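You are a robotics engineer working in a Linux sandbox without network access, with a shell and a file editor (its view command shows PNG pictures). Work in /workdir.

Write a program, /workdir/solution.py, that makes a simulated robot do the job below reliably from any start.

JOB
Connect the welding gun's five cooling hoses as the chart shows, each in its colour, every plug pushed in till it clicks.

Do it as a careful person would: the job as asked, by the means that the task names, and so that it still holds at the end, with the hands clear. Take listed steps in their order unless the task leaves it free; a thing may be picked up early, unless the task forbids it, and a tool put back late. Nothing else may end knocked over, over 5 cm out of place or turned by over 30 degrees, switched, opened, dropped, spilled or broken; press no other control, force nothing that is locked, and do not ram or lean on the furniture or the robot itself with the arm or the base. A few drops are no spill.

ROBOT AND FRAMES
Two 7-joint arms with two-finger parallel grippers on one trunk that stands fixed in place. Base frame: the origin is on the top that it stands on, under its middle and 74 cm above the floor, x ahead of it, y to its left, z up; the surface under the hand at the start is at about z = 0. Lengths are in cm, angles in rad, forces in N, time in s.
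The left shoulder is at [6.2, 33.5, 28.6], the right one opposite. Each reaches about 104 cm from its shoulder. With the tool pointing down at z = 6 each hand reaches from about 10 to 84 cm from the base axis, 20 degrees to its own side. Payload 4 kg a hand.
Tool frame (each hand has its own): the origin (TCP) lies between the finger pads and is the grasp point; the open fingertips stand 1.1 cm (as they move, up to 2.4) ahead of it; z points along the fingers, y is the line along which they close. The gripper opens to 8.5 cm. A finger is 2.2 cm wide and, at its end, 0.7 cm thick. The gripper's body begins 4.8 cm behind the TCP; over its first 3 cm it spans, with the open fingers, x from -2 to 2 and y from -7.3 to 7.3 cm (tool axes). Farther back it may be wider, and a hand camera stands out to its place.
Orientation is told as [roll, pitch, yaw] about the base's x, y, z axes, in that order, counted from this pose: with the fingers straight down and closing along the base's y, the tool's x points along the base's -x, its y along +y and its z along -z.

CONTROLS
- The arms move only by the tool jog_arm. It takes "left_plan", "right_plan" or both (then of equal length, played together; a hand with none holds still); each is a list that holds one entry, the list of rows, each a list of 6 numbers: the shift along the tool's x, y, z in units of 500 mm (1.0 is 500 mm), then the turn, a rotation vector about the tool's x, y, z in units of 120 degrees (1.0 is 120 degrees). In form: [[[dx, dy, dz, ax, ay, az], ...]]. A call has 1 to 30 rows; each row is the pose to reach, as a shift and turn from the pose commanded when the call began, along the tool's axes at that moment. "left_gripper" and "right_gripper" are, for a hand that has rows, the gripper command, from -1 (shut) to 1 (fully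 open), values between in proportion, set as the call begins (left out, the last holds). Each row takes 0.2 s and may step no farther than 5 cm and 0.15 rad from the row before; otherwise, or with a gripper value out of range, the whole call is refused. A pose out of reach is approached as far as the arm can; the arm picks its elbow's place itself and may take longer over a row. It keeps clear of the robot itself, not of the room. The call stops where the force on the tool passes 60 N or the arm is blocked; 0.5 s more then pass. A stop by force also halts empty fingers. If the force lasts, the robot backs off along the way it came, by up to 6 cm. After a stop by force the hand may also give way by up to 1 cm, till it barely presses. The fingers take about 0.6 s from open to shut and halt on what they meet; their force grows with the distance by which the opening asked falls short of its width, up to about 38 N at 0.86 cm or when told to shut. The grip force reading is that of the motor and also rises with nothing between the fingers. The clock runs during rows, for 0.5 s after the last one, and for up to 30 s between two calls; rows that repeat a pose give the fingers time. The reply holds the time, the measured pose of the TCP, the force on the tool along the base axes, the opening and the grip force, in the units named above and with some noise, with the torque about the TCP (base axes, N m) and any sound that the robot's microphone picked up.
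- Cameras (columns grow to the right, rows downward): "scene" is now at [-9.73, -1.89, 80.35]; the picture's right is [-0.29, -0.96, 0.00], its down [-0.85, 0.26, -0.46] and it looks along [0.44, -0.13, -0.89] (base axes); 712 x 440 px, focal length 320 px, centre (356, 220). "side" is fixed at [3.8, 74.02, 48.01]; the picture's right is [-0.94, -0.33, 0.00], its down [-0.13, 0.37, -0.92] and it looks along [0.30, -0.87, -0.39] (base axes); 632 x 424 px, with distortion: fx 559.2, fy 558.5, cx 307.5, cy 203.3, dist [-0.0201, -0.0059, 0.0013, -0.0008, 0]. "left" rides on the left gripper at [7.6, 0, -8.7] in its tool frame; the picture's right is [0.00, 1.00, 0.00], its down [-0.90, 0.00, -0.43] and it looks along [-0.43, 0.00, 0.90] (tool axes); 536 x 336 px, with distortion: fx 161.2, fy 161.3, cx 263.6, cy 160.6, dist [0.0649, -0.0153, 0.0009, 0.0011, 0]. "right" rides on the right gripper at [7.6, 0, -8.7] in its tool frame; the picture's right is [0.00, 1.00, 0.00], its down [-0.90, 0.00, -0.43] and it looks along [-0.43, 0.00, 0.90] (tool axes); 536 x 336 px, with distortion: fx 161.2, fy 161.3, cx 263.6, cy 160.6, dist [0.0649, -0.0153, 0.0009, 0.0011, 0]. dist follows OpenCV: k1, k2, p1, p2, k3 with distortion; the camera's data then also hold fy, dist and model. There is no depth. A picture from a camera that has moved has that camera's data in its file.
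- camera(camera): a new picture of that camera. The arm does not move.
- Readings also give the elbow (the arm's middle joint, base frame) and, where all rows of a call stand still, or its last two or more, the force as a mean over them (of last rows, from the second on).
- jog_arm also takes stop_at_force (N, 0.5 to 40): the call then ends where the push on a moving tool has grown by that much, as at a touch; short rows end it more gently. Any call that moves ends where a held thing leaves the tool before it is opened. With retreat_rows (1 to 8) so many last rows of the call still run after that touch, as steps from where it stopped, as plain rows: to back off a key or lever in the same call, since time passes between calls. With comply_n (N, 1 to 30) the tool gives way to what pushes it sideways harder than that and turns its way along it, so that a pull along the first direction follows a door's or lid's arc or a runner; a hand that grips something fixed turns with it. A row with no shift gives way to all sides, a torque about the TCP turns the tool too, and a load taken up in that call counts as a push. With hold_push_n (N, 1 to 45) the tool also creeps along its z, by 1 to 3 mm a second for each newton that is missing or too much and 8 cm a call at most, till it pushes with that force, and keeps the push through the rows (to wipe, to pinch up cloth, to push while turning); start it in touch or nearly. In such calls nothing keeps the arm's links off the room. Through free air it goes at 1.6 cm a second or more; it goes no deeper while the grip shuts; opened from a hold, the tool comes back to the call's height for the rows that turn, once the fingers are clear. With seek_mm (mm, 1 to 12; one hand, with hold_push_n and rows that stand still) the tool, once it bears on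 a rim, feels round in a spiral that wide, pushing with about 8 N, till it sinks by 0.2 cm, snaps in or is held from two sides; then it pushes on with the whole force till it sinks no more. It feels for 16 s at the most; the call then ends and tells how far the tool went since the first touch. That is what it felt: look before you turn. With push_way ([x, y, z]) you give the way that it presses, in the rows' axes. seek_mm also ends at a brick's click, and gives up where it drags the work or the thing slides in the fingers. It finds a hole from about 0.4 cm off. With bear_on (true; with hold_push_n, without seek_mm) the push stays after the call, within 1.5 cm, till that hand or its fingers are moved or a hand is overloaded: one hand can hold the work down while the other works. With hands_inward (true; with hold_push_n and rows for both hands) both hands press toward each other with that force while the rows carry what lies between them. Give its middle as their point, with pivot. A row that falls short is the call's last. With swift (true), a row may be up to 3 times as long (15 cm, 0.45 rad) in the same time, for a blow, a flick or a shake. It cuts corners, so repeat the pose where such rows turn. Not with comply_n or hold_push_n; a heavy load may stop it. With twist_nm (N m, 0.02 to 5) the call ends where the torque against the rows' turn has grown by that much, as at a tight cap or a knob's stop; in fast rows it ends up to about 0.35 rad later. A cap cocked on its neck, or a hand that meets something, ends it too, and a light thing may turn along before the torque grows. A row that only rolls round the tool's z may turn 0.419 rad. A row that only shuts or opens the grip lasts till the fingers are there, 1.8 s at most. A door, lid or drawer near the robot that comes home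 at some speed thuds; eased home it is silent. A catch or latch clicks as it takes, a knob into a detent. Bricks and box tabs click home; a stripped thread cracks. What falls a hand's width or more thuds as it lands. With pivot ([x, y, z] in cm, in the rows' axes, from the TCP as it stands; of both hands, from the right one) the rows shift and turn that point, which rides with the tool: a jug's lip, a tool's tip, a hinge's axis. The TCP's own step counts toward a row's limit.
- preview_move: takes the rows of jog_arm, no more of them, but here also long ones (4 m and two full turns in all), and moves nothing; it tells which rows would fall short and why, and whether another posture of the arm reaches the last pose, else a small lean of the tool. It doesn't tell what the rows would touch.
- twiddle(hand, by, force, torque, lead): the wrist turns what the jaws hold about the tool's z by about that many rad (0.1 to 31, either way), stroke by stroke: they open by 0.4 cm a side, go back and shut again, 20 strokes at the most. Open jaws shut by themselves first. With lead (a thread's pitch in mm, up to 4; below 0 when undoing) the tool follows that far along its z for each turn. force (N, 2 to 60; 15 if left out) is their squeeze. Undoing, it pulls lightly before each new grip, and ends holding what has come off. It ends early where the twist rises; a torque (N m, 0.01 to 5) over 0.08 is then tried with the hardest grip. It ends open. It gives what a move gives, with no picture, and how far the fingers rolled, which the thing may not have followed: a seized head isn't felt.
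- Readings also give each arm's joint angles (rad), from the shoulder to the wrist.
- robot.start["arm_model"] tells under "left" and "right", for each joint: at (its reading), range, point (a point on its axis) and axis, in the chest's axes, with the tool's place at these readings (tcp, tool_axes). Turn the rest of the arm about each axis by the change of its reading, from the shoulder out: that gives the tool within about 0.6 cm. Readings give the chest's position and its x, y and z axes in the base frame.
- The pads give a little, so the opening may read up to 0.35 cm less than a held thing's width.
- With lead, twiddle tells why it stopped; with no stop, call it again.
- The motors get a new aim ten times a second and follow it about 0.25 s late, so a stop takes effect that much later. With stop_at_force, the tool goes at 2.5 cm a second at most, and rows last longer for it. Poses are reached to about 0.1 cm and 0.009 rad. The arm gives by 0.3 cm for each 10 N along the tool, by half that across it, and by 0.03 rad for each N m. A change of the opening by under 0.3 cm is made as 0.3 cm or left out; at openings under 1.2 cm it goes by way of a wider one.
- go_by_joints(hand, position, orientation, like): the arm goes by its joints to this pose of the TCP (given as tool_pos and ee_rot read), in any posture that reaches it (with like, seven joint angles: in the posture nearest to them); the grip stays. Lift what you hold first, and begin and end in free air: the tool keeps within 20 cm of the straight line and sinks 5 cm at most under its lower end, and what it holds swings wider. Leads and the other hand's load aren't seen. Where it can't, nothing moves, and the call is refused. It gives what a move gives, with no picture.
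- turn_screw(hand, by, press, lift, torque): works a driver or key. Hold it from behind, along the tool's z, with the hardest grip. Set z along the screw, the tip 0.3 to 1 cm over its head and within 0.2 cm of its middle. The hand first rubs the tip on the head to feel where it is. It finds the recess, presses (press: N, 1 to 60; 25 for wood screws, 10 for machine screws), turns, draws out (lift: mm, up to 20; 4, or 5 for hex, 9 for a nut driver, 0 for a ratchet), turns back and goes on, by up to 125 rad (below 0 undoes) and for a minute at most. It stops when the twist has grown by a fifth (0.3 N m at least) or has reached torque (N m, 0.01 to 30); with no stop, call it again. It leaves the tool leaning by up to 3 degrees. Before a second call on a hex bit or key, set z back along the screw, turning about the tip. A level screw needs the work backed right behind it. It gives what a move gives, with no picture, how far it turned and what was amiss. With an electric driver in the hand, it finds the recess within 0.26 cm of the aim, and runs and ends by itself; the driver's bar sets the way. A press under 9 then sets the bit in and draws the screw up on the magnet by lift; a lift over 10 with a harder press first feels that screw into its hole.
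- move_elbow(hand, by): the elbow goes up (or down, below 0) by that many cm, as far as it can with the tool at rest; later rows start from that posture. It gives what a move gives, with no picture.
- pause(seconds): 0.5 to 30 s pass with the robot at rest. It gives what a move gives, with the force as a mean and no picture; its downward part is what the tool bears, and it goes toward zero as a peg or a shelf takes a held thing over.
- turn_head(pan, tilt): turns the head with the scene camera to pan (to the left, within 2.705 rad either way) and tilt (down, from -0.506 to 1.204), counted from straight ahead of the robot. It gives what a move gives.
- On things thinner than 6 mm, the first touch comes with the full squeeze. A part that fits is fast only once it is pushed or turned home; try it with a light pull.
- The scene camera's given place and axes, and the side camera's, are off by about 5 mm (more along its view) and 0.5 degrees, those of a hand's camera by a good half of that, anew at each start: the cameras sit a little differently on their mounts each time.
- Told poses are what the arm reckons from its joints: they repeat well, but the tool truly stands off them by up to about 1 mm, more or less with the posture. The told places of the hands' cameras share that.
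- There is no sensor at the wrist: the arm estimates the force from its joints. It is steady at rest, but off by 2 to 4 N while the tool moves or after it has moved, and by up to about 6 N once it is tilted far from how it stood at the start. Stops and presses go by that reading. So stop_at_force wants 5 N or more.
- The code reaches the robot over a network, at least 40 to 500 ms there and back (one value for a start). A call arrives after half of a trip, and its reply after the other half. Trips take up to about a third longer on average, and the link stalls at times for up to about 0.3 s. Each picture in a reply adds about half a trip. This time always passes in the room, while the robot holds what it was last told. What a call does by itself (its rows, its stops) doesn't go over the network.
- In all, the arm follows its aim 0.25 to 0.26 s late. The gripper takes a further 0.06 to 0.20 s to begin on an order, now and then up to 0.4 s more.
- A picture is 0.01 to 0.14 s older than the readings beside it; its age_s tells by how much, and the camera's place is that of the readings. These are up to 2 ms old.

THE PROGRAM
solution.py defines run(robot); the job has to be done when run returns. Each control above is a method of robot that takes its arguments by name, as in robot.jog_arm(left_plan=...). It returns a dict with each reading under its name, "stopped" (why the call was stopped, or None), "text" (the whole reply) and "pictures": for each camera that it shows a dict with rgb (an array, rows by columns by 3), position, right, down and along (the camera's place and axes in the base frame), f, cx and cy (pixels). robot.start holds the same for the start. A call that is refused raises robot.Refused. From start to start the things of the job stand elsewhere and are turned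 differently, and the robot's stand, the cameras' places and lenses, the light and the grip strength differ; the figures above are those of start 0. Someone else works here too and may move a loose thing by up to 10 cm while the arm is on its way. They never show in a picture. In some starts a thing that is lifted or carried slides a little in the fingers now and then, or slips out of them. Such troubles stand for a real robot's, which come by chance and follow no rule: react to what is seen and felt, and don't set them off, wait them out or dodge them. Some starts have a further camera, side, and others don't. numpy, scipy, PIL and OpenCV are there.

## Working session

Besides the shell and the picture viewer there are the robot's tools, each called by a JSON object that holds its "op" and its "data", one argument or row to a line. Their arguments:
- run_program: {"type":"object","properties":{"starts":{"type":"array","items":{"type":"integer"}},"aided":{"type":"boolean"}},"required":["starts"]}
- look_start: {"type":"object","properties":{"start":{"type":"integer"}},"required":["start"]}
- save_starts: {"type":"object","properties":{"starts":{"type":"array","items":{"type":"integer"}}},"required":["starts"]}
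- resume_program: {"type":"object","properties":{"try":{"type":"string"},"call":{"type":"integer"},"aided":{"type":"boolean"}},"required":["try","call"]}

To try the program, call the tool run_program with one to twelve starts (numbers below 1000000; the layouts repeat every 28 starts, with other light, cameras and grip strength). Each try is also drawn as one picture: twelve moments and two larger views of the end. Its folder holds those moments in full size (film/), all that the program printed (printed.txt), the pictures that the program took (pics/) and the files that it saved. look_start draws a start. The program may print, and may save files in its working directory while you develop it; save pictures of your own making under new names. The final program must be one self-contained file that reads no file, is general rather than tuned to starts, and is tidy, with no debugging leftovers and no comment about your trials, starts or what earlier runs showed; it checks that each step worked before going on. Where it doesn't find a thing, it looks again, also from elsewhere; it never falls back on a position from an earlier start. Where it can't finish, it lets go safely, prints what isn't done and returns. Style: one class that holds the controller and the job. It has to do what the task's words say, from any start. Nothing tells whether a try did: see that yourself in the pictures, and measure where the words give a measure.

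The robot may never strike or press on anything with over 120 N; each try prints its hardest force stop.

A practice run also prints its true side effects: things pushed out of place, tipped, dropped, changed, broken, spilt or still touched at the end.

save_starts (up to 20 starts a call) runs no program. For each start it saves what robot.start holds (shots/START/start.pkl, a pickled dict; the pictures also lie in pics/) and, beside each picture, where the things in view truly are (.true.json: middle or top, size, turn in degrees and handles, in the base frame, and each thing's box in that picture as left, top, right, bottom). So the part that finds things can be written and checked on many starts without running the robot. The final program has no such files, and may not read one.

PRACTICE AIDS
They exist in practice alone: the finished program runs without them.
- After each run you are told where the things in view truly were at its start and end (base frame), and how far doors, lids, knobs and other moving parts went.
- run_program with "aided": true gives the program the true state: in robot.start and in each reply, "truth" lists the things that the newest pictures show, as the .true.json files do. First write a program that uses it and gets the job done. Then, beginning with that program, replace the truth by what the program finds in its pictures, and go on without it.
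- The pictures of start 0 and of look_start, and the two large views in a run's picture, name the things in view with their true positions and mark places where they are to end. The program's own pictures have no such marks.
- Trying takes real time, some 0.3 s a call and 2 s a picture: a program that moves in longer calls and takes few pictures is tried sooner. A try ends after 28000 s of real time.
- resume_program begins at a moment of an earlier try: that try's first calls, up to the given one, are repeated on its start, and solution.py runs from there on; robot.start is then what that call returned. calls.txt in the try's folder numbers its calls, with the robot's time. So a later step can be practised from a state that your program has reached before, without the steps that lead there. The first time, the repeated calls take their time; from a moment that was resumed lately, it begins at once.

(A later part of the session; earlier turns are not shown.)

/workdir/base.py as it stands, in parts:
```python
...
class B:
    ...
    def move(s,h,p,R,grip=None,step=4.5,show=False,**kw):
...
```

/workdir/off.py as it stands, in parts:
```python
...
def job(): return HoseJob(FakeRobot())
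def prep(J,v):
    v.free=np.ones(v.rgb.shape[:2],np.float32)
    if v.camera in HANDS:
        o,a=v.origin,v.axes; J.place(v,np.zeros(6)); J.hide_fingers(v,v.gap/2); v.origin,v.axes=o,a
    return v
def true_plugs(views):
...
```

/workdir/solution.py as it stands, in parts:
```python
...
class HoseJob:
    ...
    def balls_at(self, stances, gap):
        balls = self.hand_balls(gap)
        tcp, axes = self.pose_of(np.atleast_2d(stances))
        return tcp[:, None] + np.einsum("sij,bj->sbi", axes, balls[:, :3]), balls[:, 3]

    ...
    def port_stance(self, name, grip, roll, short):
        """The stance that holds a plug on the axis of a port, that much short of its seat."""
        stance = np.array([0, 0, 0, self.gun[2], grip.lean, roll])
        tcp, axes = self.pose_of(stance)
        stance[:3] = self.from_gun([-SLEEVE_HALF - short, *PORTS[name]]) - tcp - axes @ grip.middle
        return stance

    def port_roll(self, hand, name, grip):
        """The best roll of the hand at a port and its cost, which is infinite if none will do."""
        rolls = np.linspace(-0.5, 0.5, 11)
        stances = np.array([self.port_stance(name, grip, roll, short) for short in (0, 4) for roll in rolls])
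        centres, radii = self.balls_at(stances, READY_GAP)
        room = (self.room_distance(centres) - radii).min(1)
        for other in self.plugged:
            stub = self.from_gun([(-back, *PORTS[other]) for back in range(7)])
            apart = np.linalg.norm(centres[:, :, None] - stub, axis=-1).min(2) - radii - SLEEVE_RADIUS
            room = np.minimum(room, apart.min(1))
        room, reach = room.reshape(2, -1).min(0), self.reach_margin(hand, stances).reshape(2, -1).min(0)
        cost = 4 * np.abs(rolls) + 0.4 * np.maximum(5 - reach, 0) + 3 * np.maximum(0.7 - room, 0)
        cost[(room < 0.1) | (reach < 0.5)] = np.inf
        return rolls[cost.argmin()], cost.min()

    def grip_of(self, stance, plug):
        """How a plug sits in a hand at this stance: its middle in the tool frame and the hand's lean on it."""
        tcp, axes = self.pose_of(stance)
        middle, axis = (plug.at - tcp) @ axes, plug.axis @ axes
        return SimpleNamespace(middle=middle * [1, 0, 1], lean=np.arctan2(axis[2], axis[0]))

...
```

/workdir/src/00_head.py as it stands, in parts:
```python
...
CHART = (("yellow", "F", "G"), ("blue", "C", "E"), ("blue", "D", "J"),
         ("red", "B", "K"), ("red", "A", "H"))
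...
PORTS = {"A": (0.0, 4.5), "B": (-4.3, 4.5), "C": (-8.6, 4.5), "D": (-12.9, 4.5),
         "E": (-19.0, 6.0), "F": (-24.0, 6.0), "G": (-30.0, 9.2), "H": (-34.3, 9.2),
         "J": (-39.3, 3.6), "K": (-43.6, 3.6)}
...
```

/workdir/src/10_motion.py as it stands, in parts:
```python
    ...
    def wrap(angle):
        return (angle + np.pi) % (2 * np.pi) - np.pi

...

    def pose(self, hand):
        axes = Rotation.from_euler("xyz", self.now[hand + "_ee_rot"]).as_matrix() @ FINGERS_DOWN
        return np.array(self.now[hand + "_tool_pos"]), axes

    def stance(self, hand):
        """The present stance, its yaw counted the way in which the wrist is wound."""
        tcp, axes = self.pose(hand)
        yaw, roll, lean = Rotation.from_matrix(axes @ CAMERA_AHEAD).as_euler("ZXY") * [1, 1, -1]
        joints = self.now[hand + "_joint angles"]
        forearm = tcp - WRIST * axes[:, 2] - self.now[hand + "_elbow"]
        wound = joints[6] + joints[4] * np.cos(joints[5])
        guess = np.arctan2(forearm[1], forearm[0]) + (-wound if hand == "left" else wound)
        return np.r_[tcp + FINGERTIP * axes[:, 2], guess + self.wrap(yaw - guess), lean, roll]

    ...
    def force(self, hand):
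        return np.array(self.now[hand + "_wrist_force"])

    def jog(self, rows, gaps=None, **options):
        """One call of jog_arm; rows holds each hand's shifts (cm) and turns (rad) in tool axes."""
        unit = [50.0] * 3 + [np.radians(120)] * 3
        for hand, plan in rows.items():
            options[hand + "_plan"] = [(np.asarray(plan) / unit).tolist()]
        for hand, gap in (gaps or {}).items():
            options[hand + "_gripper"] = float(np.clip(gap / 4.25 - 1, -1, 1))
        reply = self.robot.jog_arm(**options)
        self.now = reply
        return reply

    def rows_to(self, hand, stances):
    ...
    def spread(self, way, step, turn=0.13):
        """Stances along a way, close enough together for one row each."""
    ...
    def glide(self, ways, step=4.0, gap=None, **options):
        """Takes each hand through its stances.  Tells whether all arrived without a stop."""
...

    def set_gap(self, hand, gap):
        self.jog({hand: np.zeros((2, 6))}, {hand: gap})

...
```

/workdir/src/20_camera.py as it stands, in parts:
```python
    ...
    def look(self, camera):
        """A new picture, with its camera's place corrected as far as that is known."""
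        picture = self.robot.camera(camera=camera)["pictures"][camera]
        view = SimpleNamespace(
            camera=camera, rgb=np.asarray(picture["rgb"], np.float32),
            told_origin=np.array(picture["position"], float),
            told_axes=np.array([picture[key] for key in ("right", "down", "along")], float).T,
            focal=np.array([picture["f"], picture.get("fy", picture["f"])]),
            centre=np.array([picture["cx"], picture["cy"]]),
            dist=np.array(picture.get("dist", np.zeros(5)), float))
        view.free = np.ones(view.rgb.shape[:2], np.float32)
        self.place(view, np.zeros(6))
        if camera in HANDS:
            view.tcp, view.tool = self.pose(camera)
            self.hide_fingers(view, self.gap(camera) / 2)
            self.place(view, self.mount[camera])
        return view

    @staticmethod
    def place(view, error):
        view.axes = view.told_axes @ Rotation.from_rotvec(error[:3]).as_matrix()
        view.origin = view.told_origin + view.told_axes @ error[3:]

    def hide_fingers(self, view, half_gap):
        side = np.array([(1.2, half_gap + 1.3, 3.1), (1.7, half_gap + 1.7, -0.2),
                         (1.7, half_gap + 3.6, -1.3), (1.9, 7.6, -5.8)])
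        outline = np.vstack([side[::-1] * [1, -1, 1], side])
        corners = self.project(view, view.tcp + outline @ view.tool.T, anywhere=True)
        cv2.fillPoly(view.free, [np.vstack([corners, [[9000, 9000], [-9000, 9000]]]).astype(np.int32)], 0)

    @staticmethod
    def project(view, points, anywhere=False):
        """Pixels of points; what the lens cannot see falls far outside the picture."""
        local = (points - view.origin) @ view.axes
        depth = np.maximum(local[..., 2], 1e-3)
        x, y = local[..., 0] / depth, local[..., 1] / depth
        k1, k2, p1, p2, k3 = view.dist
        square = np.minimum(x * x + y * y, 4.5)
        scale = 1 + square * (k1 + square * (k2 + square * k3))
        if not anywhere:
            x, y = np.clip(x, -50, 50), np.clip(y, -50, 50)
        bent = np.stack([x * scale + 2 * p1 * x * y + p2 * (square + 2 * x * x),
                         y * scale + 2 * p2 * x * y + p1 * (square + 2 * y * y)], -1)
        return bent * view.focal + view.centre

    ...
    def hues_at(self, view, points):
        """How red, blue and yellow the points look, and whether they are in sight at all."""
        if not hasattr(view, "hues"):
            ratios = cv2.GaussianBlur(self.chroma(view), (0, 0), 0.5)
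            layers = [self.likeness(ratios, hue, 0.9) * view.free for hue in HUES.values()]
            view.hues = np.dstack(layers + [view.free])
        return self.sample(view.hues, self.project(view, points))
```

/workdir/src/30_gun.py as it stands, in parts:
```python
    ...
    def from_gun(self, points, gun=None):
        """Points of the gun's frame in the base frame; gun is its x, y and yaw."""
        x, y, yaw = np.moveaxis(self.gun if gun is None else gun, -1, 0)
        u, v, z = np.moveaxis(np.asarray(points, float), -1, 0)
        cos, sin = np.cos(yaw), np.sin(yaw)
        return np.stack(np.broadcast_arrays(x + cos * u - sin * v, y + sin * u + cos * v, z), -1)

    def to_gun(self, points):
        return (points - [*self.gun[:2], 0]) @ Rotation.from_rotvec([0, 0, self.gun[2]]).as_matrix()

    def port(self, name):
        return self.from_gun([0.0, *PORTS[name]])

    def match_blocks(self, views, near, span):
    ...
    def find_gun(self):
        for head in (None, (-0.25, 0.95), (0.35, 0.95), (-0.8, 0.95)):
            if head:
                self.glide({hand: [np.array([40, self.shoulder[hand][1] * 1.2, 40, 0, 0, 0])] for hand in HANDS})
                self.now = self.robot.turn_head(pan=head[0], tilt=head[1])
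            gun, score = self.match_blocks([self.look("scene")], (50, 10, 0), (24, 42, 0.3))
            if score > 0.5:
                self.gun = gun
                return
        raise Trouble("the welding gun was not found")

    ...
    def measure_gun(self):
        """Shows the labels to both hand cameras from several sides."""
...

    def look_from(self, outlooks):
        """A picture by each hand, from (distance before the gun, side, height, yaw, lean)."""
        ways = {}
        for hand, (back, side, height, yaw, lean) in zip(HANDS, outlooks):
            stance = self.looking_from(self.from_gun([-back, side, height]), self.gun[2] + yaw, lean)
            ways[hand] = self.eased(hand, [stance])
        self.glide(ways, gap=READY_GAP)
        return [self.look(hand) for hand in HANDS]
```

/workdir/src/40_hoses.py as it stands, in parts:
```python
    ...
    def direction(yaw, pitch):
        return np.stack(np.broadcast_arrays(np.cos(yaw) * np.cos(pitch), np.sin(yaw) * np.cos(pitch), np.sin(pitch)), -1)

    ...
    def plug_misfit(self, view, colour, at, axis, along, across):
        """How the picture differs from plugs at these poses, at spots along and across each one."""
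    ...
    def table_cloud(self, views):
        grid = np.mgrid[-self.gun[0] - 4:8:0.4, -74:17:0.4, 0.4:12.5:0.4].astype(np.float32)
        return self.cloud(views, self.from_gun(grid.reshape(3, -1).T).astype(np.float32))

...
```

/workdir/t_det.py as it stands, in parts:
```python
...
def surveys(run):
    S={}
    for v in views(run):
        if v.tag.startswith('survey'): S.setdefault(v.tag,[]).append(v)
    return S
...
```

```bash
cd /workdir; cat > t_cloud.py <<'E'
from t_det import *
def draw(J,C,f,extra=()):
    S=12; P=J.to_gun(C.points); im=np.full((S*70,S*95,3),40,np.uint8)
    col=np.array([(0,0,255),(255,120,0),(0,220,220)],float)
    for i in np.argsort(P[:,2]):
        u,v,z=P[i]; c=col[C.colours[i]]*(0.45+0.55*min(z,8)/8)+ (z>1.7)*60
        c=tuple(np.clip(c,0,255).tolist())
        x=int((18-v)*S); cv2.rectangle(im,(x-2,int((9-u)*S)-2),(x+2,int((9-u)*S)+2),c,-1)
    for i in np.argsort(-P[:,0]):
        u,v,z=P[i]; x=int((18-v)*S); y=int((69-z)*S); cv2.rectangle(im,(x-2,y-2),(x+2,y+2),tuple(col[C.colours[i]].tolist()),-1)
    for pts,c in extra:
        for u,v,z in J.to_gun(np.atleast_2d(pts)): cv2.circle(im,(int((18-v)*S),int((9-u)*S)),2,c,-1)
    cv2.imwrite(f,im); return im
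if __name__=='__main__':
    run,n=sys.argv[1:3]; J=job(); V=surveys(run)['survey'+n]; J.gun=V[0].gun; [prep(J,v) for v in V]
    C=J.table_cloud(V); print(len(C.points)); draw(J,C,'v/a.png')
E
python t_cloud.py 009_start3 4
```

```text
15505
```

View /workdir/v/a.png

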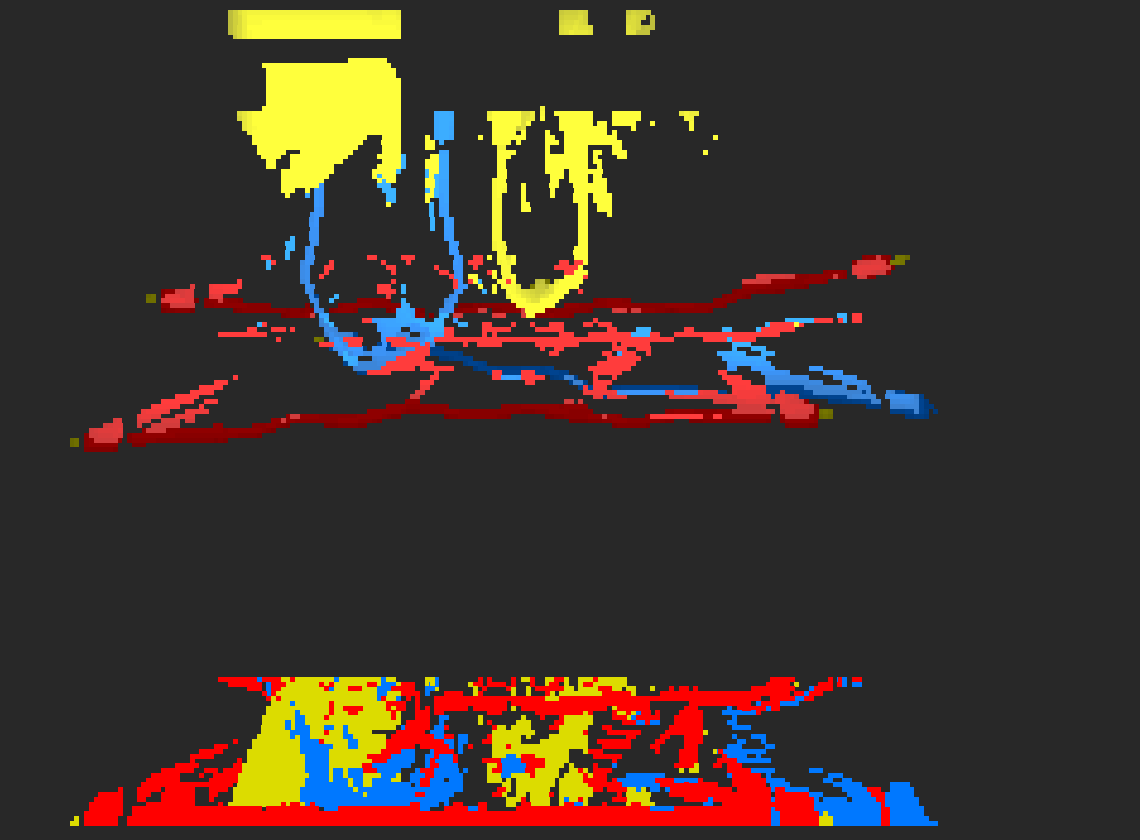

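```bash
cd /workdir; cat > t_seat.py <<'E'
from t_det import *
def score(J,views,colour,at,axis,step,lo,hi):
    along, across = np.meshgrid(np.arange(lo, hi, step), np.arange(-1.2, 1.21, step))
    wrong, mass = 0, 0
    for view in views:
        misfit, wanted = J.plug_misfit(view, colour, at, axis, along.ravel(), across.ravel())
        wrong += (np.where(misfit > 0, 0.6, 1) * misfit ** 2).sum((0, -1))
        mass += (wanted ** 2).sum((0, -1))
    return 1 - wrong / (mass + 1e-6) - np.exp(-mass * step ** 2 / 0.8)
COL={n:c for c,a,b in CHART for n in (a,b)}
for run in sys.argv[1:]:
    J=job()
    for tag,V in surveys(run).items():
        J.gun=V[0].gun+[0.05,0,0]; [prep(J,v) for v in V]; T=true_plugs(V); out=[]; empty=0
        for n in PORTS:
            shorts=np.arange(-0.6,2.0,0.05); at=J.from_gun([(-1.4-s,*PORTS[n]) for s in shorts]); ax=np.broadcast_to(J.direction(J.gun[2],0),at.shape)
            sc=score(J,V,COL[n],at,ax,0.2,-3.4,0.2)
            t=[t for t in T if np.linalg.norm(t.at-at[12])<2.5]
            if t: out.append('%s %.2f@%.2f(%.2f)'%(n,sc.max(),shorts[sc.argmax()],-1.4-J.to_gun(t[0].at)[0]))
            else: empty=max(empty,sc.max())
        print(run,tag,'empty %.2f'%empty,*out)
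E
python t_seat.py 009_start0 009_start3 009_start6
```

```text
009_start0 survey0 empty 0.28
009_start0 survey1 empty 0.24 F 0.85@0.10(-0.00)
009_start0 survey2 empty 0.24 F 0.85@0.05(-0.00)
009_start0 survey3 empty 0.27 C 0.94@0.00(0.01) F 0.85@0.10(-0.00)
009_start0 survey4 empty 0.25 C 0.94@-0.05(0.01) F 0.84@0.05(-0.00)
009_start0 survey5 empty 0.26 C 0.93@0.00(0.01) D 0.92@0.00(0.00) F 0.84@0.05(-0.00)
009_start0 survey6 empty 0.29 C 0.94@-0.05(0.01) D 0.94@0.00(0.00) F 0.85@0.05(-0.00) J 0.91@0.65(0.59)
009_start0 survey7 empty 0.30 B 0.91@0.05(0.01) C 0.93@0.00(0.01) D 0.94@0.00(0.00) F 0.86@0.05(-0.00) J 0.92@0.60(0.59)
009_start0 survey8 empty 0.24 B 0.92@0.00(0.01) C 0.93@-0.05(0.01) D 0.93@0.00(0.00) F 0.85@0.05(-0.00) J 0.90@0.60(0.59)
009_start0 survey9 empty 0.27 A 0.94@0.05(0.01) B 0.92@0.00(0.01) C 0.92@-0.05(0.01) D 0.92@0.00(0.00) F 0.84@0.10(-0.00) J 0.92@0.60(0.59)
009_start0 survey10 empty 0.27 A 0.95@0.05(0.01) B 0.92@0.00(0.01) C 0.94@0.00(0.01) D 0.94@0.00(0.00) F 0.84@0.10(-0.00) H 0.95@0.00(-0.01) J 0.91@0.60(0.59)
009_start3 survey0 empty 0.23
009_start3 survey1 empty 0.22 F 0.85@0.10(0.01)
009_start3 survey2 empty 0.01 F 0.82@0.10(0.01) G 0.72@0.05(0.01)
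009_start3 survey3 empty 0.01 C 0.94@-0.05(0.02) F 0.82@0.10(0.01) G 0.72@0.10(0.01)
009_start3 survey4 empty 0.01 C 0.94@0.00(0.02) E 0.95@0.00(0.01) F 0.81@0.05(0.01) G 0.71@0.05(0.01)
009_start6 survey0 empty 0.25
009_start6 survey1 empty 0.22 F 0.84@0.10(-0.02)
009_start6 survey2 empty 0.21 F 0.84@0.10(-0.02)
009_start6 survey3 empty 0.22 C 0.94@0.00(-0.02) F 0.82@0.10(-0.02)
009_start6 survey4 empty 0.23 C 0.94@-0.05(-0.02) E 0.94@0.00(-0.02) F 0.83@0.05(-0.02)
009_start6 survey5 empty 0.24 C 0.94@0.00(-0.02) D 0.91@0.05(-0.02) E 0.93@0.00(-0.02) F 0.83@0.10(-0.02)
009_start6 survey6 empty 0.21 C 0.93@0.00(-0.02) D 0.93@0.05(-0.02) E 0.93@0.00(-0.02) F 0.83@0.10(-0.02)
009_start6 survey7 empty 0.23 B 0.93@0.05(-0.02) C 0.93@0.00(-0.02) D 0.92@0.05(-0.02) E 0.93@0.00(-0.02) F 0.83@0.10(-0.02)
009_start6 survey8 empty 0.23 B 0.92@0.05(-0.02) C 0.93@0.00(-0.02) D 0.92@0.05(-0.02) E 0.93@0.00(-0.02) F 0.83@0.10(-0.02) K 0.90@0.05(-0.01)
009_start6 survey9 empty 0.23 A 0.88@0.00(-0.03) B 0.91@0.05(-0.02) C 0.93@0.00(-0.02) D 0.93@0.05(-0.02) E 0.93@0.00(-0.02) F 0.83@0.10(-0.02) K 0.89@0.05(-0.01)
009_start6 survey10 empty 0.23 A 0.90@0.00(-0.03) B 0.89@0.05(-0.02) C 0.92@-0.05(-0.02) D 0.92@0.00(-0.02) E 0.93@0.00(-0.02) F 0.82@0.05(-0.02) H 0.94@0.75(0.68) K 0.86@0.05(-0.01)
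```

```bash
cd /workdir; cp -r src src_v1; cat > src/00_head.py <<'E'
"""Connects the five cooling hoses of the welding gun as its chart shows.

Each round looks the bench over with both hand cameras and then does one thing:
it plugs in one end of a hose, or lays an awkward end where it can be taken well.

Lengths are in cm, angles in rad and forces in N.  A "stance" of a hand is
[x, y, z, yaw, lean, roll]: the place of the fingertips, the heading of what
they hold, how far they point forward along it and how far they roll round it.
"""
import itertools
from types import SimpleNamespace

import cv2
import numpy as np
from scipy.optimize import least_squares
from scipy.spatial.distance import cdist
from scipy.spatial.transform import Rotation
from scipy.special import expit

# The chart: colour, left port, right port, in an order in which the hoses tangle little.
CHART = (("yellow", "F", "G"), ("blue", "D", "J"), ("red", "B", "K"), ("blue", "C", "E"), ("red", "A", "H"))
PORT_COLOUR = {name: colour for colour, *names in CHART for name in names}
HOSE_LENGTH = {"yellow": 30.0, "blue": 43.0, "red": 54.0}
HOSE_RADIUS = 0.38
BEND_COST = 2.0

# Hues as log ratios of red and of blue to green.  The brass nipples look yellow.
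HUES = {"red": (0.8, -0.08), "blue": (-0.38, 0.43), "yellow": (0.19, -0.68)}
COLOURS = tuple(HUES)

# The gun in its own frame: x into it, y to the left, from the table under the mouth of port A.
PORTS = {"A": (0.0, 4.5), "B": (-4.3, 4.5), "C": (-8.6, 4.5), "D": (-12.9, 4.5),
         "E": (-19.0, 6.0), "F": (-24.0, 6.0), "G": (-30.0, 9.2), "H": (-34.3, 9.2),
         "J": (-39.3, 3.6), "K": (-43.6, 3.6)}
LABEL_FROM_PORT = (0.55, 0.0, 2.18)
BRASS, GREEN, COPPER = (0.22, -0.65), (-0.07, -0.22), (0.5, -0.5)
GUN_BLOCKS = (((0.6, -15.3, 1.0), (5.0, 2.1, 8.2), BRASS),
              ((0.6, -27.0, 1.0), (11.6, -15.9, 11.9), GREEN),
              ((0.6, -36.5, 7.7), (5.3, -27.4, 12.7), COPPER),
              ((0.6, -45.9, 1.0), (5.3, -27.4, 7.1), COPPER))
GUN_FITTINGS = (((0.2, -50.5, 0.0), (13.0, 4.0, 1.0)), ((1.8, -52.0, 2.5), (4.2, -36.0, 12.6)))

# Boxes to keep out of: chart, caddy and wall in the gun's frame; post and arm bases in the base frame.
BENCH = (((12, -44, 0), (30, 0, 45)), ((-50, 16.5, 0), (15, 70, 6.5)), ((-60, -99, 0), (30, -81, 99)))
STAND = (((-8, -5.5, 0), (9, 5.5, 14)), ((-8, -4, 0), (5, 4, 80)),
         ((0, 27.5, 0), (12, 39.5, 36)), ((0, -39.5, 0), (12, -27.5, 36)))

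# Where the left and the right camera look from: distance before the gun, side, height, yaw, lean.
SURVEY = (((25, -16, 33, 1.5, 0.1), (16, -58, 33, -1.5, -0.1)),
          ((27, 6, 33, 1.5, 0.0), (28, -38, 33, -1.5, 0.1)),
          ((14, 10, 33, 1.1, -0.1), (17, -26, 33, -1.1, 0.0)),
          ((4, -4, 33, 0.0, -0.15), (6, -44, 33, 0.0, -0.15)))

# A plug's parts along its axis, from the middle of its sleeve: from, to, radius.
SLEEVE_RADIUS, SLEEVE_HALF, NIPPLE_TIP, FERRULE_END = 0.8, 1.4, 3.0, -2.2
PLUG_PARTS = {"nipple": (SLEEVE_HALF, NIPPLE_TIP, 0.39), "sleeve": (-SLEEVE_HALF, SLEEVE_HALF, SLEEVE_RADIUS),
              "ferrule": (FERRULE_END, -SLEEVE_HALF, 0.48), "hose": (-9.0, FERRULE_END, 0.35)}

# Corrections to try when a plug will not enter: sideways, up, lean.
PROBES = ((0, 0, 0), (0, -0.18, 0), (0, 0.18, 0), (0.18, 0, 0), (-0.18, 0, 0),
          (0, 0, 0.05), (0, 0, -0.05), (0, -0.36, 0), (0, 0.36, 0))

HANDS = ("left", "right")
OTHER = {"left": "right", "right": "left"}
SIDE = {"left": 1, "right": -1}
UPPER_ARM, FOREARM, WRIST, FINGERTIP = 42.0, 31.4, 31.0, 2.4
CAMERA = np.array([7.6, 0.0, -8.7])
FINGERS_DOWN = np.diag([-1.0, 1.0, -1.0])
CAMERA_AHEAD = np.diag([1.0, -1.0, -1.0])
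READY_GAP = 2.4
LEANS = (0.15, 0.3, 0.45, 0.6)
HOVER, CARRY_HEIGHT, TRAVEL_HEIGHT = 8.0, 12.0, 17.0
ROUNDS = 45


class Trouble(Exception):
    """A step did not work out."""


class HoseJob:
    """The controller and the job."""

    def __init__(self, robot):
        self.robot = robot
        self.now = dict(robot.start)
        chest = np.array(robot.start["chest position"])
        self.shoulder = {hand: chest + robot.start["arm_model"][hand]["point"][1] for hand in HANDS}
        self.mount = {hand: np.zeros(6) for hand in HANDS}
        self.grey = {}
        self.chance = np.random.default_rng(1)
        self.gun = None
        self.views = []
        self.plugs = []
        self.seated = {}
        self.clicked = set()
        self.obstacles = np.zeros((0, 4))
        self.bad_spots = np.zeros((0, 2))
        self.bad_ports = []
        self.held = None

E
python - <<'E'
import re
p='src/10_motion.py'; s=open(p).read()
s=s.replace('''    @staticmethod
    def pose_of(stance):''','''    @staticmethod
    def unit(vectors):
        return vectors / np.linalg.norm(vectors, axis=-1, keepdims=True)

    @staticmethod
    def direction(yaw, pitch):
        flat = np.cos(pitch)
        return np.stack(np.broadcast_arrays(np.cos(yaw) * flat, np.sin(yaw) * flat, np.sin(pitch)), -1)

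    @staticmethod
    def heading(vectors):
        return np.arctan2(vectors[..., 1], vectors[..., 0])

    @staticmethod
    def pose_of(stance):''')
s=s.replace('''    def pose(self, hand):''','''    def backed(self, stance, distance):
        """Stances drawn back along the fingers."""
        along = self.pose_of(stance)[1][..., 2]
        return stance - np.concatenate([along * np.expand_dims(distance, -1), 0 * along], -1)

    def pose(self, hand):''')
s=s.replace("guess = np.arctan2(forearm[1], forearm[0]) + (-wound if hand == \"left\" else wound)","guess = self.heading(forearm) - SIDE[hand] * wound")
s=s.replace('''        reply = self.robot.jog_arm(**options)
        self.now = reply
        return reply
''','''        self.now = self.robot.jog_arm(**options)
        return self.now
''')
a=s.index("    def set_gap(")
s=s[:a]+'''    def move(self, hand, way, **options):
        if not self.glide({hand: way}, **options):
            raise Trouble(f"the {hand} hand did not get through")

    def set_gap(self, hand, gap):
        self.jog({hand: np.zeros((2, 6))}, {hand: gap})

    def arm_to(self, hand, stances):
        """From the shoulder to the wrist."""
        tcp, axes = self.pose_of(stances)
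        return tcp - WRIST * axes[..., 2] - self.shoulder[hand]

    def reach_margin(self, hand, stances):
        """How far (cm) the wrist stays inside what it reaches without the upper arm tipping backward."""
        arm = self.arm_to(hand, stances)
        distance = np.linalg.norm(arm, axis=-1)
        upright = np.hypot(np.linalg.norm(arm[..., :2], axis=-1), arm[..., 2] - UPPER_ARM) - FOREARM
        wound = np.abs(np.asarray(stances)[..., 3] - self.heading(arm))
        return np.min([distance - 25.5, 72.0 - distance, upright, 15 * (2.7 - wound)], axis=0)

    def eased(self, hand, way):
        """A way in short steps, the hand tilted and turned about its fingertips where it would not reach."""
        stances = self.spread([self.stance(hand), *way], 3.9, 0.128)
        for _ in range(5):
            arm = self.arm_to(hand, stances)
            flat, height, bearing = np.linalg.norm(arm[:, :2], axis=1), arm[:, 2], self.heading(arm)
            near, far = (np.sqrt(np.maximum(limit ** 2 - height ** 2, 0)) for limit in (27.5, 70.0))
            upright = 3 + np.sqrt(np.maximum(FOREARM ** 2 - np.maximum(UPPER_ARM - height, 0) ** 2, 0))
            wanted = np.clip(flat, np.maximum(near, upright), far)
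            tilt = np.clip((wanted - flat) / (WRIST + FINGERTIP), -0.15, 0.15)
            stances[:, 3] = np.clip(stances[:, 3], bearing - 2.7, bearing + 2.7)
            stances[:, 4] -= tilt * np.cos(bearing - stances[:, 3])
            stances[:, 5] -= tilt * np.sin(bearing - stances[:, 3])
        return list(stances)

    def travel(self, goals, gap=None):
        """Takes empty hands to their goals, high over the hoses."""
        ways = {}
        for hand, goal in goals.items():
            way = [np.r_[end[:2], max(end[2], TRAVEL_HEIGHT), end[3:]] for end in (self.stance(hand), goal)]
            ways[hand] = self.eased(hand, way + [goal])
        return self.glide(ways, gap=gap)

    def raise_elbow(self, hand):
        if abs(self.now[hand + "_joint angles"][2]) > 0.5:
            self.now = self.robot.move_elbow(hand=hand, by=20)

    def unwind(self, hand):
        """Brings an arm that has got into a bad posture back into its usual one."""
        tcp, axes = self.pose_of([self.shoulder[hand][0] + 33, self.shoulder[hand][1] * 0.8, 26, 0, 0, 0])
        turns = Rotation.from_matrix(axes @ FINGERS_DOWN).as_euler("xyz")
        try:
            self.now = self.robot.go_by_joints(hand=hand, position=tcp.tolist(), orientation=turns.tolist(),
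                                               like=[0.2, 0.2, 0.0, 1.7, 0.0, 1.3, 0.0])
        except self.robot.Refused as refusal:
            print(refusal)

    def looking_from(self, camera, turns):
        """The stances, turned by this yaw, lean and roll, that bring the hand's camera to these places."""
        stances = np.concatenate([np.zeros_like(turns), turns], -1).astype(float)
        tcp, axes = self.pose_of(stances)
        stances[..., :3] = camera - tcp - axes @ CAMERA
        return stances

'''
open(p,'w').write(s)

p='src/20_camera.py'; s=open(p).read()
s=s.replace('''            self.place(view, self.mount[camera])
        return view
''','''            self.place(view, self.mount[camera])
            self.hide_hand(view, OTHER[camera])
        return view
''')
s=s.replace('''        corners = self.project(view, view.tcp + outline @ view.tool.T, anywhere=True)
        cv2.fillPoly(view.free, [np.vstack([corners, [[9000, 9000], [-9000, 9000]]]).astype(np.int32)], 0)

    @staticmethod
    def project(view, points, anywhere=False):''','''        corners = self.project(view, view.tcp + outline @ view.tool.T)
        cv2.fillPoly(view.free, [np.vstack([corners, [[9000, 9000], [-9000, 9000]]]).astype(np.int32)], 0)

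    def hide_hand(self, view, hand):
        """Leaves out what the other hand covers in a picture."""
        tcp, axes = self.pose(hand)
        half = self.gap(hand) / 2
        parts = [((-5, -5, -36), (5, 5, -8.5)), ((-6.5, -5.5, -18), (10.5, 5.5, -8))]
        for side in (1, -1):
            parts += [((-1.25, side * half, -1.5), (1.25, side * (half + 0.85), FINGERTIP + 0.15)),
                      ((-1.9, 0, -3.5), (1.9, side * (half + 3.6), -0.8)),
                      ((-2.2, 0, -8.5), (2.2, side * 7.3, -3.5))]
        for low, high in parts:
            self.blank(view, view.free, tcp + self.corners(low, high) @ axes.T)

    @staticmethod
    def corners(low, high):
        return np.array(list(itertools.product(*zip(low, high))), float)

    def blank(self, view, image, corners):
        """Zeroes the outline of a convex thing."""
        corners = corners[(corners - view.origin) @ view.axes[:, 2] > 1]
        if len(corners) > 2:
            pixels = np.int32(np.clip(self.project(view, corners), -2000, 2000) * 8)
            cv2.fillConvexPoly(image, cv2.convexHull(pixels), 0, shift=3)

    @staticmethod
    def project(view, points):''')
s=s.replace('''        x, y = local[..., 0] / depth, local[..., 1] / depth
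''','''        x, y = np.clip(local[..., 0] / depth, -50, 50), np.clip(local[..., 1] / depth, -50, 50)
''')
s=s.replace('''        if not anywhere:
            x, y = np.clip(x, -50, 50), np.clip(y, -50, 50)
''','')
s=s.replace('''            view.hues = np.dstack(layers + [view.free])
''','''            self.blank(view, layers[COLOURS.index("yellow")], self.from_gun(self.corners(*GUN_BLOCKS[0][:2])))
            view.hues = np.dstack(layers + [view.free])
''')
open(p,'w').write(s)

p='src/30_gun.py'; s=open(p).read()
s=s.replace('''    def port(self, name):
        return self.from_gun([0.0, *PORTS[name]])
''','''    def at_port(self, name, short):
        """Where the middle of a plug is on the axis of a port, that much short of its seat."""
        return self.from_gun(np.stack(np.broadcast_arrays(-SLEEVE_HALF - short, *PORTS[name]), -1))
''')
s=s.replace('''                self.glide({hand: [np.array([40, self.shoulder[hand][1] * 1.2, 40, 0, 0, 0])] for hand in HANDS})
''','''                self.travel({hand: np.array([30, 55 * SIDE[hand], 30, 0, 0, 0]) for hand in HANDS})
''')
a=s.index("    def look_from(")
s=s[:a]+'''    def look_from(self, outlooks):
        """A picture by each hand, from (distance before the gun, side, height, yaw, lean)."""
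        goals = {}
        for hand, (back, side, height, yaw, lean) in zip(HANDS, outlooks):
            camera = self.from_gun([-min(back, self.gun[0] - 20), side, height])
            goals[hand] = self.looking_from(camera, [self.gun[2] + yaw, lean, 0.0])
        ways = {hand: self.eased(hand, [goal]) for hand, goal in goals.items()}
        if not self.glide(ways, gap=READY_GAP):
            for hand in HANDS:
                if not self.glide({hand: self.eased(hand, [goals[hand]])}):
                    self.unwind(hand)
        return [self.look(hand) for hand in HANDS]

'''
open(p,'w').write(s)
E
cat > src/40_hoses.py <<'E'
    # --------------------------------------------------------- hoses and plugs

    def support(self, views, points, unseen=0.0):
        """From 0 to 1 for each colour: how well the pictures agree on a hose at each point."""
        total, seen = 0, 0
        for view in views:
            hues = self.hues_at(view, points)
            covered = np.minimum(hues[..., :3].sum(-1, keepdims=True), 1)
            total, seen = total + 0.45 * hues[..., :3] + 0.55 * covered, seen + hues[..., 3:]
        return (total + unseen * np.maximum(2 - seen, 0)) / np.maximum(seen, 2)

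    def cloud(self, views, points, least):
        """Those of the points that lie in a hose, and its colour's number at each."""
        misses = np.zeros(len(points))
        for view in views:
            hues = self.hues_at(view, points)
            misses += np.maximum(hues[:, 3] - 2 * hues[:, :3].sum(1), 0)
            points, misses = points[misses < 2.3], misses[misses < 2.3]
        support = self.support(views, points)
        solid = (support.max(1) > least) & (self.gun_distance(points) > 0.7)
        return points[solid], support[solid].argmax(1)

    def bench_grid(self, step, heights):
        grid = np.stack(np.meshgrid(np.arange(-self.gun[0] - 4, 8, step), np.arange(-74, 17, step), heights), -1)
        return self.from_gun(grid.reshape(-1, 3)).astype(np.float32)

    def plug_misfit(self, view, colour, at, axis, along, across):
        """How the picture differs from plugs at these poses, at spots along and across each one."""
        ray = at - view.origin
        distance = np.linalg.norm(ray, axis=-1, keepdims=True)
        cos = (ray * axis).sum(-1, keepdims=True) / distance
        sin = np.sqrt(np.maximum(1 - cos ** 2, 0.01))
        side = np.cross(ray, axis) / (distance * sin)
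        blur = 0.5 * distance / view.focal[0]
        cover = {}
        for part, (low, high, radius) in PLUG_PARTS.items():
            bulge = np.sqrt(np.maximum(radius ** 2 - across ** 2, 0)) * np.abs(cos) / sin
            inside = np.minimum(along - low, high - along) + bulge
            cover[part] = expit((radius - np.abs(across)) / blur) * expit(inside * sin / blur)
        nipple, sleeve, ferrule, hose = cover.values()
        own = np.where(cos < 0, (sleeve + (1 - sleeve) * (1 - ferrule) * hose) * (1 - nipple),
                       hose + (1 - hose) * (1 - ferrule) * sleeve)
        brass = np.where(cos < 0, nipple, nipple * (1 - sleeve))
        spots = at[..., None, :] + along[:, None] * axis[..., None, :] + across[:, None] * side[..., None, :]
        hues = self.hues_at(view, spots)
        seen, mine, yellow = hues[..., 3], hues[..., COLOURS.index(colour)], hues[..., COLOURS.index("yellow")]
        if colour == "yellow":
            shown, wanted = np.stack([mine, 0 * mine]), np.stack([np.minimum(own + 0.85 * brass, 1), 0 * mine])
        else:
            shown, wanted = np.stack([mine, yellow * (along > 0)]), np.stack([own, 0.85 * brass])
        foreign = np.clip(hues[..., :3].sum(-1) - shown.sum(0), 0, 1)
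        weight = seen * sin * (1 - 0.8 * foreign)
        return (shown - wanted * seen) * weight, wanted * weight

    def plug_score(self, views, colour, at, axis, step=0.3, front=3.9):
        """From 1 down: how well the pictures show plugs at these poses, as far forward as front."""
        along, across = np.meshgrid(np.arange(-3.5, front, 1.3 * step), np.arange(-1.2, 1.21, step))
        wrong, mass = 0, 0
        for view in views:
            misfit, wanted = self.plug_misfit(view, colour, at, axis, along.ravel(), across.ravel())
            wrong += (np.where(misfit > 0, 0.6, 1) * misfit ** 2).sum((0, -1))
            mass += (wanted ** 2).sum((0, -1))
        return 1 - wrong / (mass + 1e-6) - np.exp(-mass * step ** 2 / 0.4)

    @staticmethod
    def plug(colour, at, axis, score=0.0):
        return SimpleNamespace(colour=colour, at=at, axis=axis, score=score, port=None, mate=None, course=None)

    def fit_plug(self, views, guess, step=0.3, firm=(0.3, 0.3, 0.3, 0.3, 2.0), frame=np.eye(3)):
        """The plug that fits best near a guess; firm holds its x, y, z, yaw and pitch in that frame."""
        along, across = np.meshgrid(np.arange(-2.9, 3.7, step), np.arange(-1.2, 1.21, step))
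        pointing = guess.axis @ frame
        start = np.r_[guess.at @ frame, self.heading(pointing), np.arcsin(pointing[2])]

        def poses(states):
            return states[..., :3] @ frame.T, self.direction(states[..., 3], states[..., 4]) @ frame.T

        def misfit(states):
            at, axis = poses(states)
            parts = [self.plug_misfit(view, guess.colour, at, axis, along.ravel(), across.ravel())[0]
                     for view in views]
            sunk = SLEEVE_RADIUS - at[:, 2:] + SLEEVE_HALF * np.abs(axis[:, 2:])
            return np.hstack([*np.concatenate(parts) * step / 0.3, (states - start) * firm, 4 * np.maximum(sunk, 0)])

        state, nudges = start.copy(), np.diag([0.08, 0.08, 0.08, 0.04, 0.04])
        for _ in range(14):
            errors = misfit(state + np.vstack([np.zeros(5), nudges, -nudges]))
            slopes = (errors[1:6] - errors[6:]) / 2
            change = np.linalg.solve(slopes @ slopes.T + 0.02 * np.eye(5), -slopes @ errors[0])
            state += np.clip(change, -4, 4) @ nudges
            if np.abs(change).max() < 0.05:
                break
        return self.plug(guess.colour, *poses(state), self.plug_score(views, guess.colour, *poses(state)))

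    def plug_in_port(self, name):
        """The plug that the survey shows in a port, or None."""
        shorts = np.arange(-0.3, 1.7, 0.05)
        at, axis = np.broadcast_arrays(self.at_port(name, shorts), self.direction(self.gun[2], 0))
        scores = self.plug_score(self.views, PORT_COLOUR[name], at, axis, 0.2, front=0.2)
        best = scores.argmax()
        if scores[best] < 0.5:
            return None
        plug = self.plug(PORT_COLOUR[name], at[best], axis[best], 1.0)
        plug.port, plug.short = name, shorts[best]
        return plug

    def loose_plugs(self, points, colour, most):
        """The plugs that the survey shows among a colour's points: thick places at which their shape fits."""
        number = COLOURS.index(colour)
        ring = self.direction(np.arange(8) * np.pi / 4, 0)
        inner, outer = (self.support(self.views, points[:, None] + radius * ring)[..., number]
                        for radius in (0.55, 1.5))
        thick = inner.mean(1) + np.minimum(inner, np.roll(inner, 4, 1)).min(1) - np.median(outer, 1)
        thick += self.support(self.views, points)[:, number] - 0.03 * points[:, 2]
        seeds = np.zeros((0, 3))
        for point in points[np.argsort(-thick)[:1500]]:
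            if len(seeds) < 20 * (most + 1) and (np.abs(seeds - point).max(1) > 0.7).all():
                seeds = np.vstack([seeds, point])
        axes = self.direction(np.arange(20) * np.pi / 10, 0)
        scores = self.plug_score(self.views, colour, *np.broadcast_arrays(seeds[:, None], axes), 0.6)
        guesses = [self.plug(colour, seed, axes[row.argmax()], row.max()) for seed, row in zip(seeds, scores)]
        fits = [self.fit_plug(self.views, guess) for guess in self.distinct(guesses, 1.0)[:3 * most + 3]]
        fits = [plug for plug in fits if plug.score > 0.55 and self.gun_distance(plug.at) > 0.6]
        return self.distinct(fits, 1.3, list(self.seated.values()))[:most + 2]

    @staticmethod
    def distinct(plugs, apart, known=()):
        """The best of each group of plugs that stand for the same one; low ones are likelier."""
        kept = list(known)
        for plug in sorted(plugs, key=lambda plug: 0.02 * plug.at[2] - plug.score):
            if all(np.linalg.norm((plug.at - other.at) * [1, 1, 0.5]) > apart for other in kept):
                kept.append(plug)
        return kept[len(known):]

    def courses(self, plug):
        """The likeliest courses of the hose from a plug to just short of its middle, and their costs."""
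        number = COLOURS.index(plug.colour)
        count = int(HOSE_LENGTH[plug.colour] / 3)
        step = HOSE_LENGTH[plug.colour] / (2 * count + 1)
        turns = np.array(list(itertools.product((0, -0.14, 0.14, -0.3, 0.3, -0.55, 0.55),
                                                (0, -0.2, 0.2, -0.45, 0.45))))
        paths = (plug.at + FERRULE_END * plug.axis)[None, None]
        heading = np.array([[self.heading(-plug.axis), -np.arcsin(plug.axis[2])]])
        cost = np.zeros(1)
        for _ in range(count):
            heading = (heading[:, None] + turns).reshape(-1, 2)
            parent = np.repeat(np.arange(len(paths)), len(turns))
            stride = step * self.direction(*heading.T)
            ends = paths[parent, -1] + stride
            shown = self.support(self.views, np.stack([ends, ends - stride / 2]), unseen=0.5)[..., number]
            cost = (cost[:, None] + BEND_COST * (turns ** 2).sum(1)).ravel() + 2 * ((1 - shown) ** 2).sum(0)
            cost += 8 * np.maximum(HOSE_RADIUS - ends[:, 2], 0) ** 2 + 0.01 * ends[:, 2]
            best = self.varied(cost, ends, heading[:, 0])
            paths, heading, cost = np.hstack([paths[parent[best]], ends[best, None]]), heading[best], cost[best]
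        return SimpleNamespace(paths=paths, cost=cost, step=step)

    @staticmethod
    def varied(cost, ends, yaw):
        """The cheap courses to go on with, without too many that end at the same place."""
        order = np.argsort(cost)
        fine = np.floor(np.column_stack([ends / 0.45, yaw / 0.35])) @ [1e9, 1e6, 1e3, 1]
        order = order[np.sort(np.unique(fine[order], return_index=True)[1])]
        coarse = np.floor(ends[order, :2] / 2.0) @ [1e3, 1]
        grouped = np.argsort(coarse, kind="stable")
        rank = np.arange(len(order)) - np.searchsorted(coarse[grouped], coarse[grouped])
        return order[grouped][np.argsort(cost[order[grouped]] + 1.2 * rank)[:300]]

    def join(self, one, other):
        """The cost and the course of the best hose made of the half courses from two plugs."""
        gap = other.paths[None, :, -1] - one.paths[:, None, -1]
        span = np.linalg.norm(gap, axis=-1) + 1e-6
        out, back = (self.unit(half.paths[:, -1] - half.paths[:, -2]) for half in (one, other))
        bends = 2 * (2 - (gap * (out[:, None] - back)).sum(-1) / span)
        cost = one.cost[:, None] + other.cost + BEND_COST * bends + ((span - one.step) / 0.5) ** 2
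        first, second = np.unravel_index(cost.argmin(), cost.shape)
        return cost.min(), np.vstack([one.paths[first], other.paths[second, ::-1]])

    def pair_up(self, ends, count):
        """Makes that many hoses of one colour's plugs and gives back the plugs that are real."""
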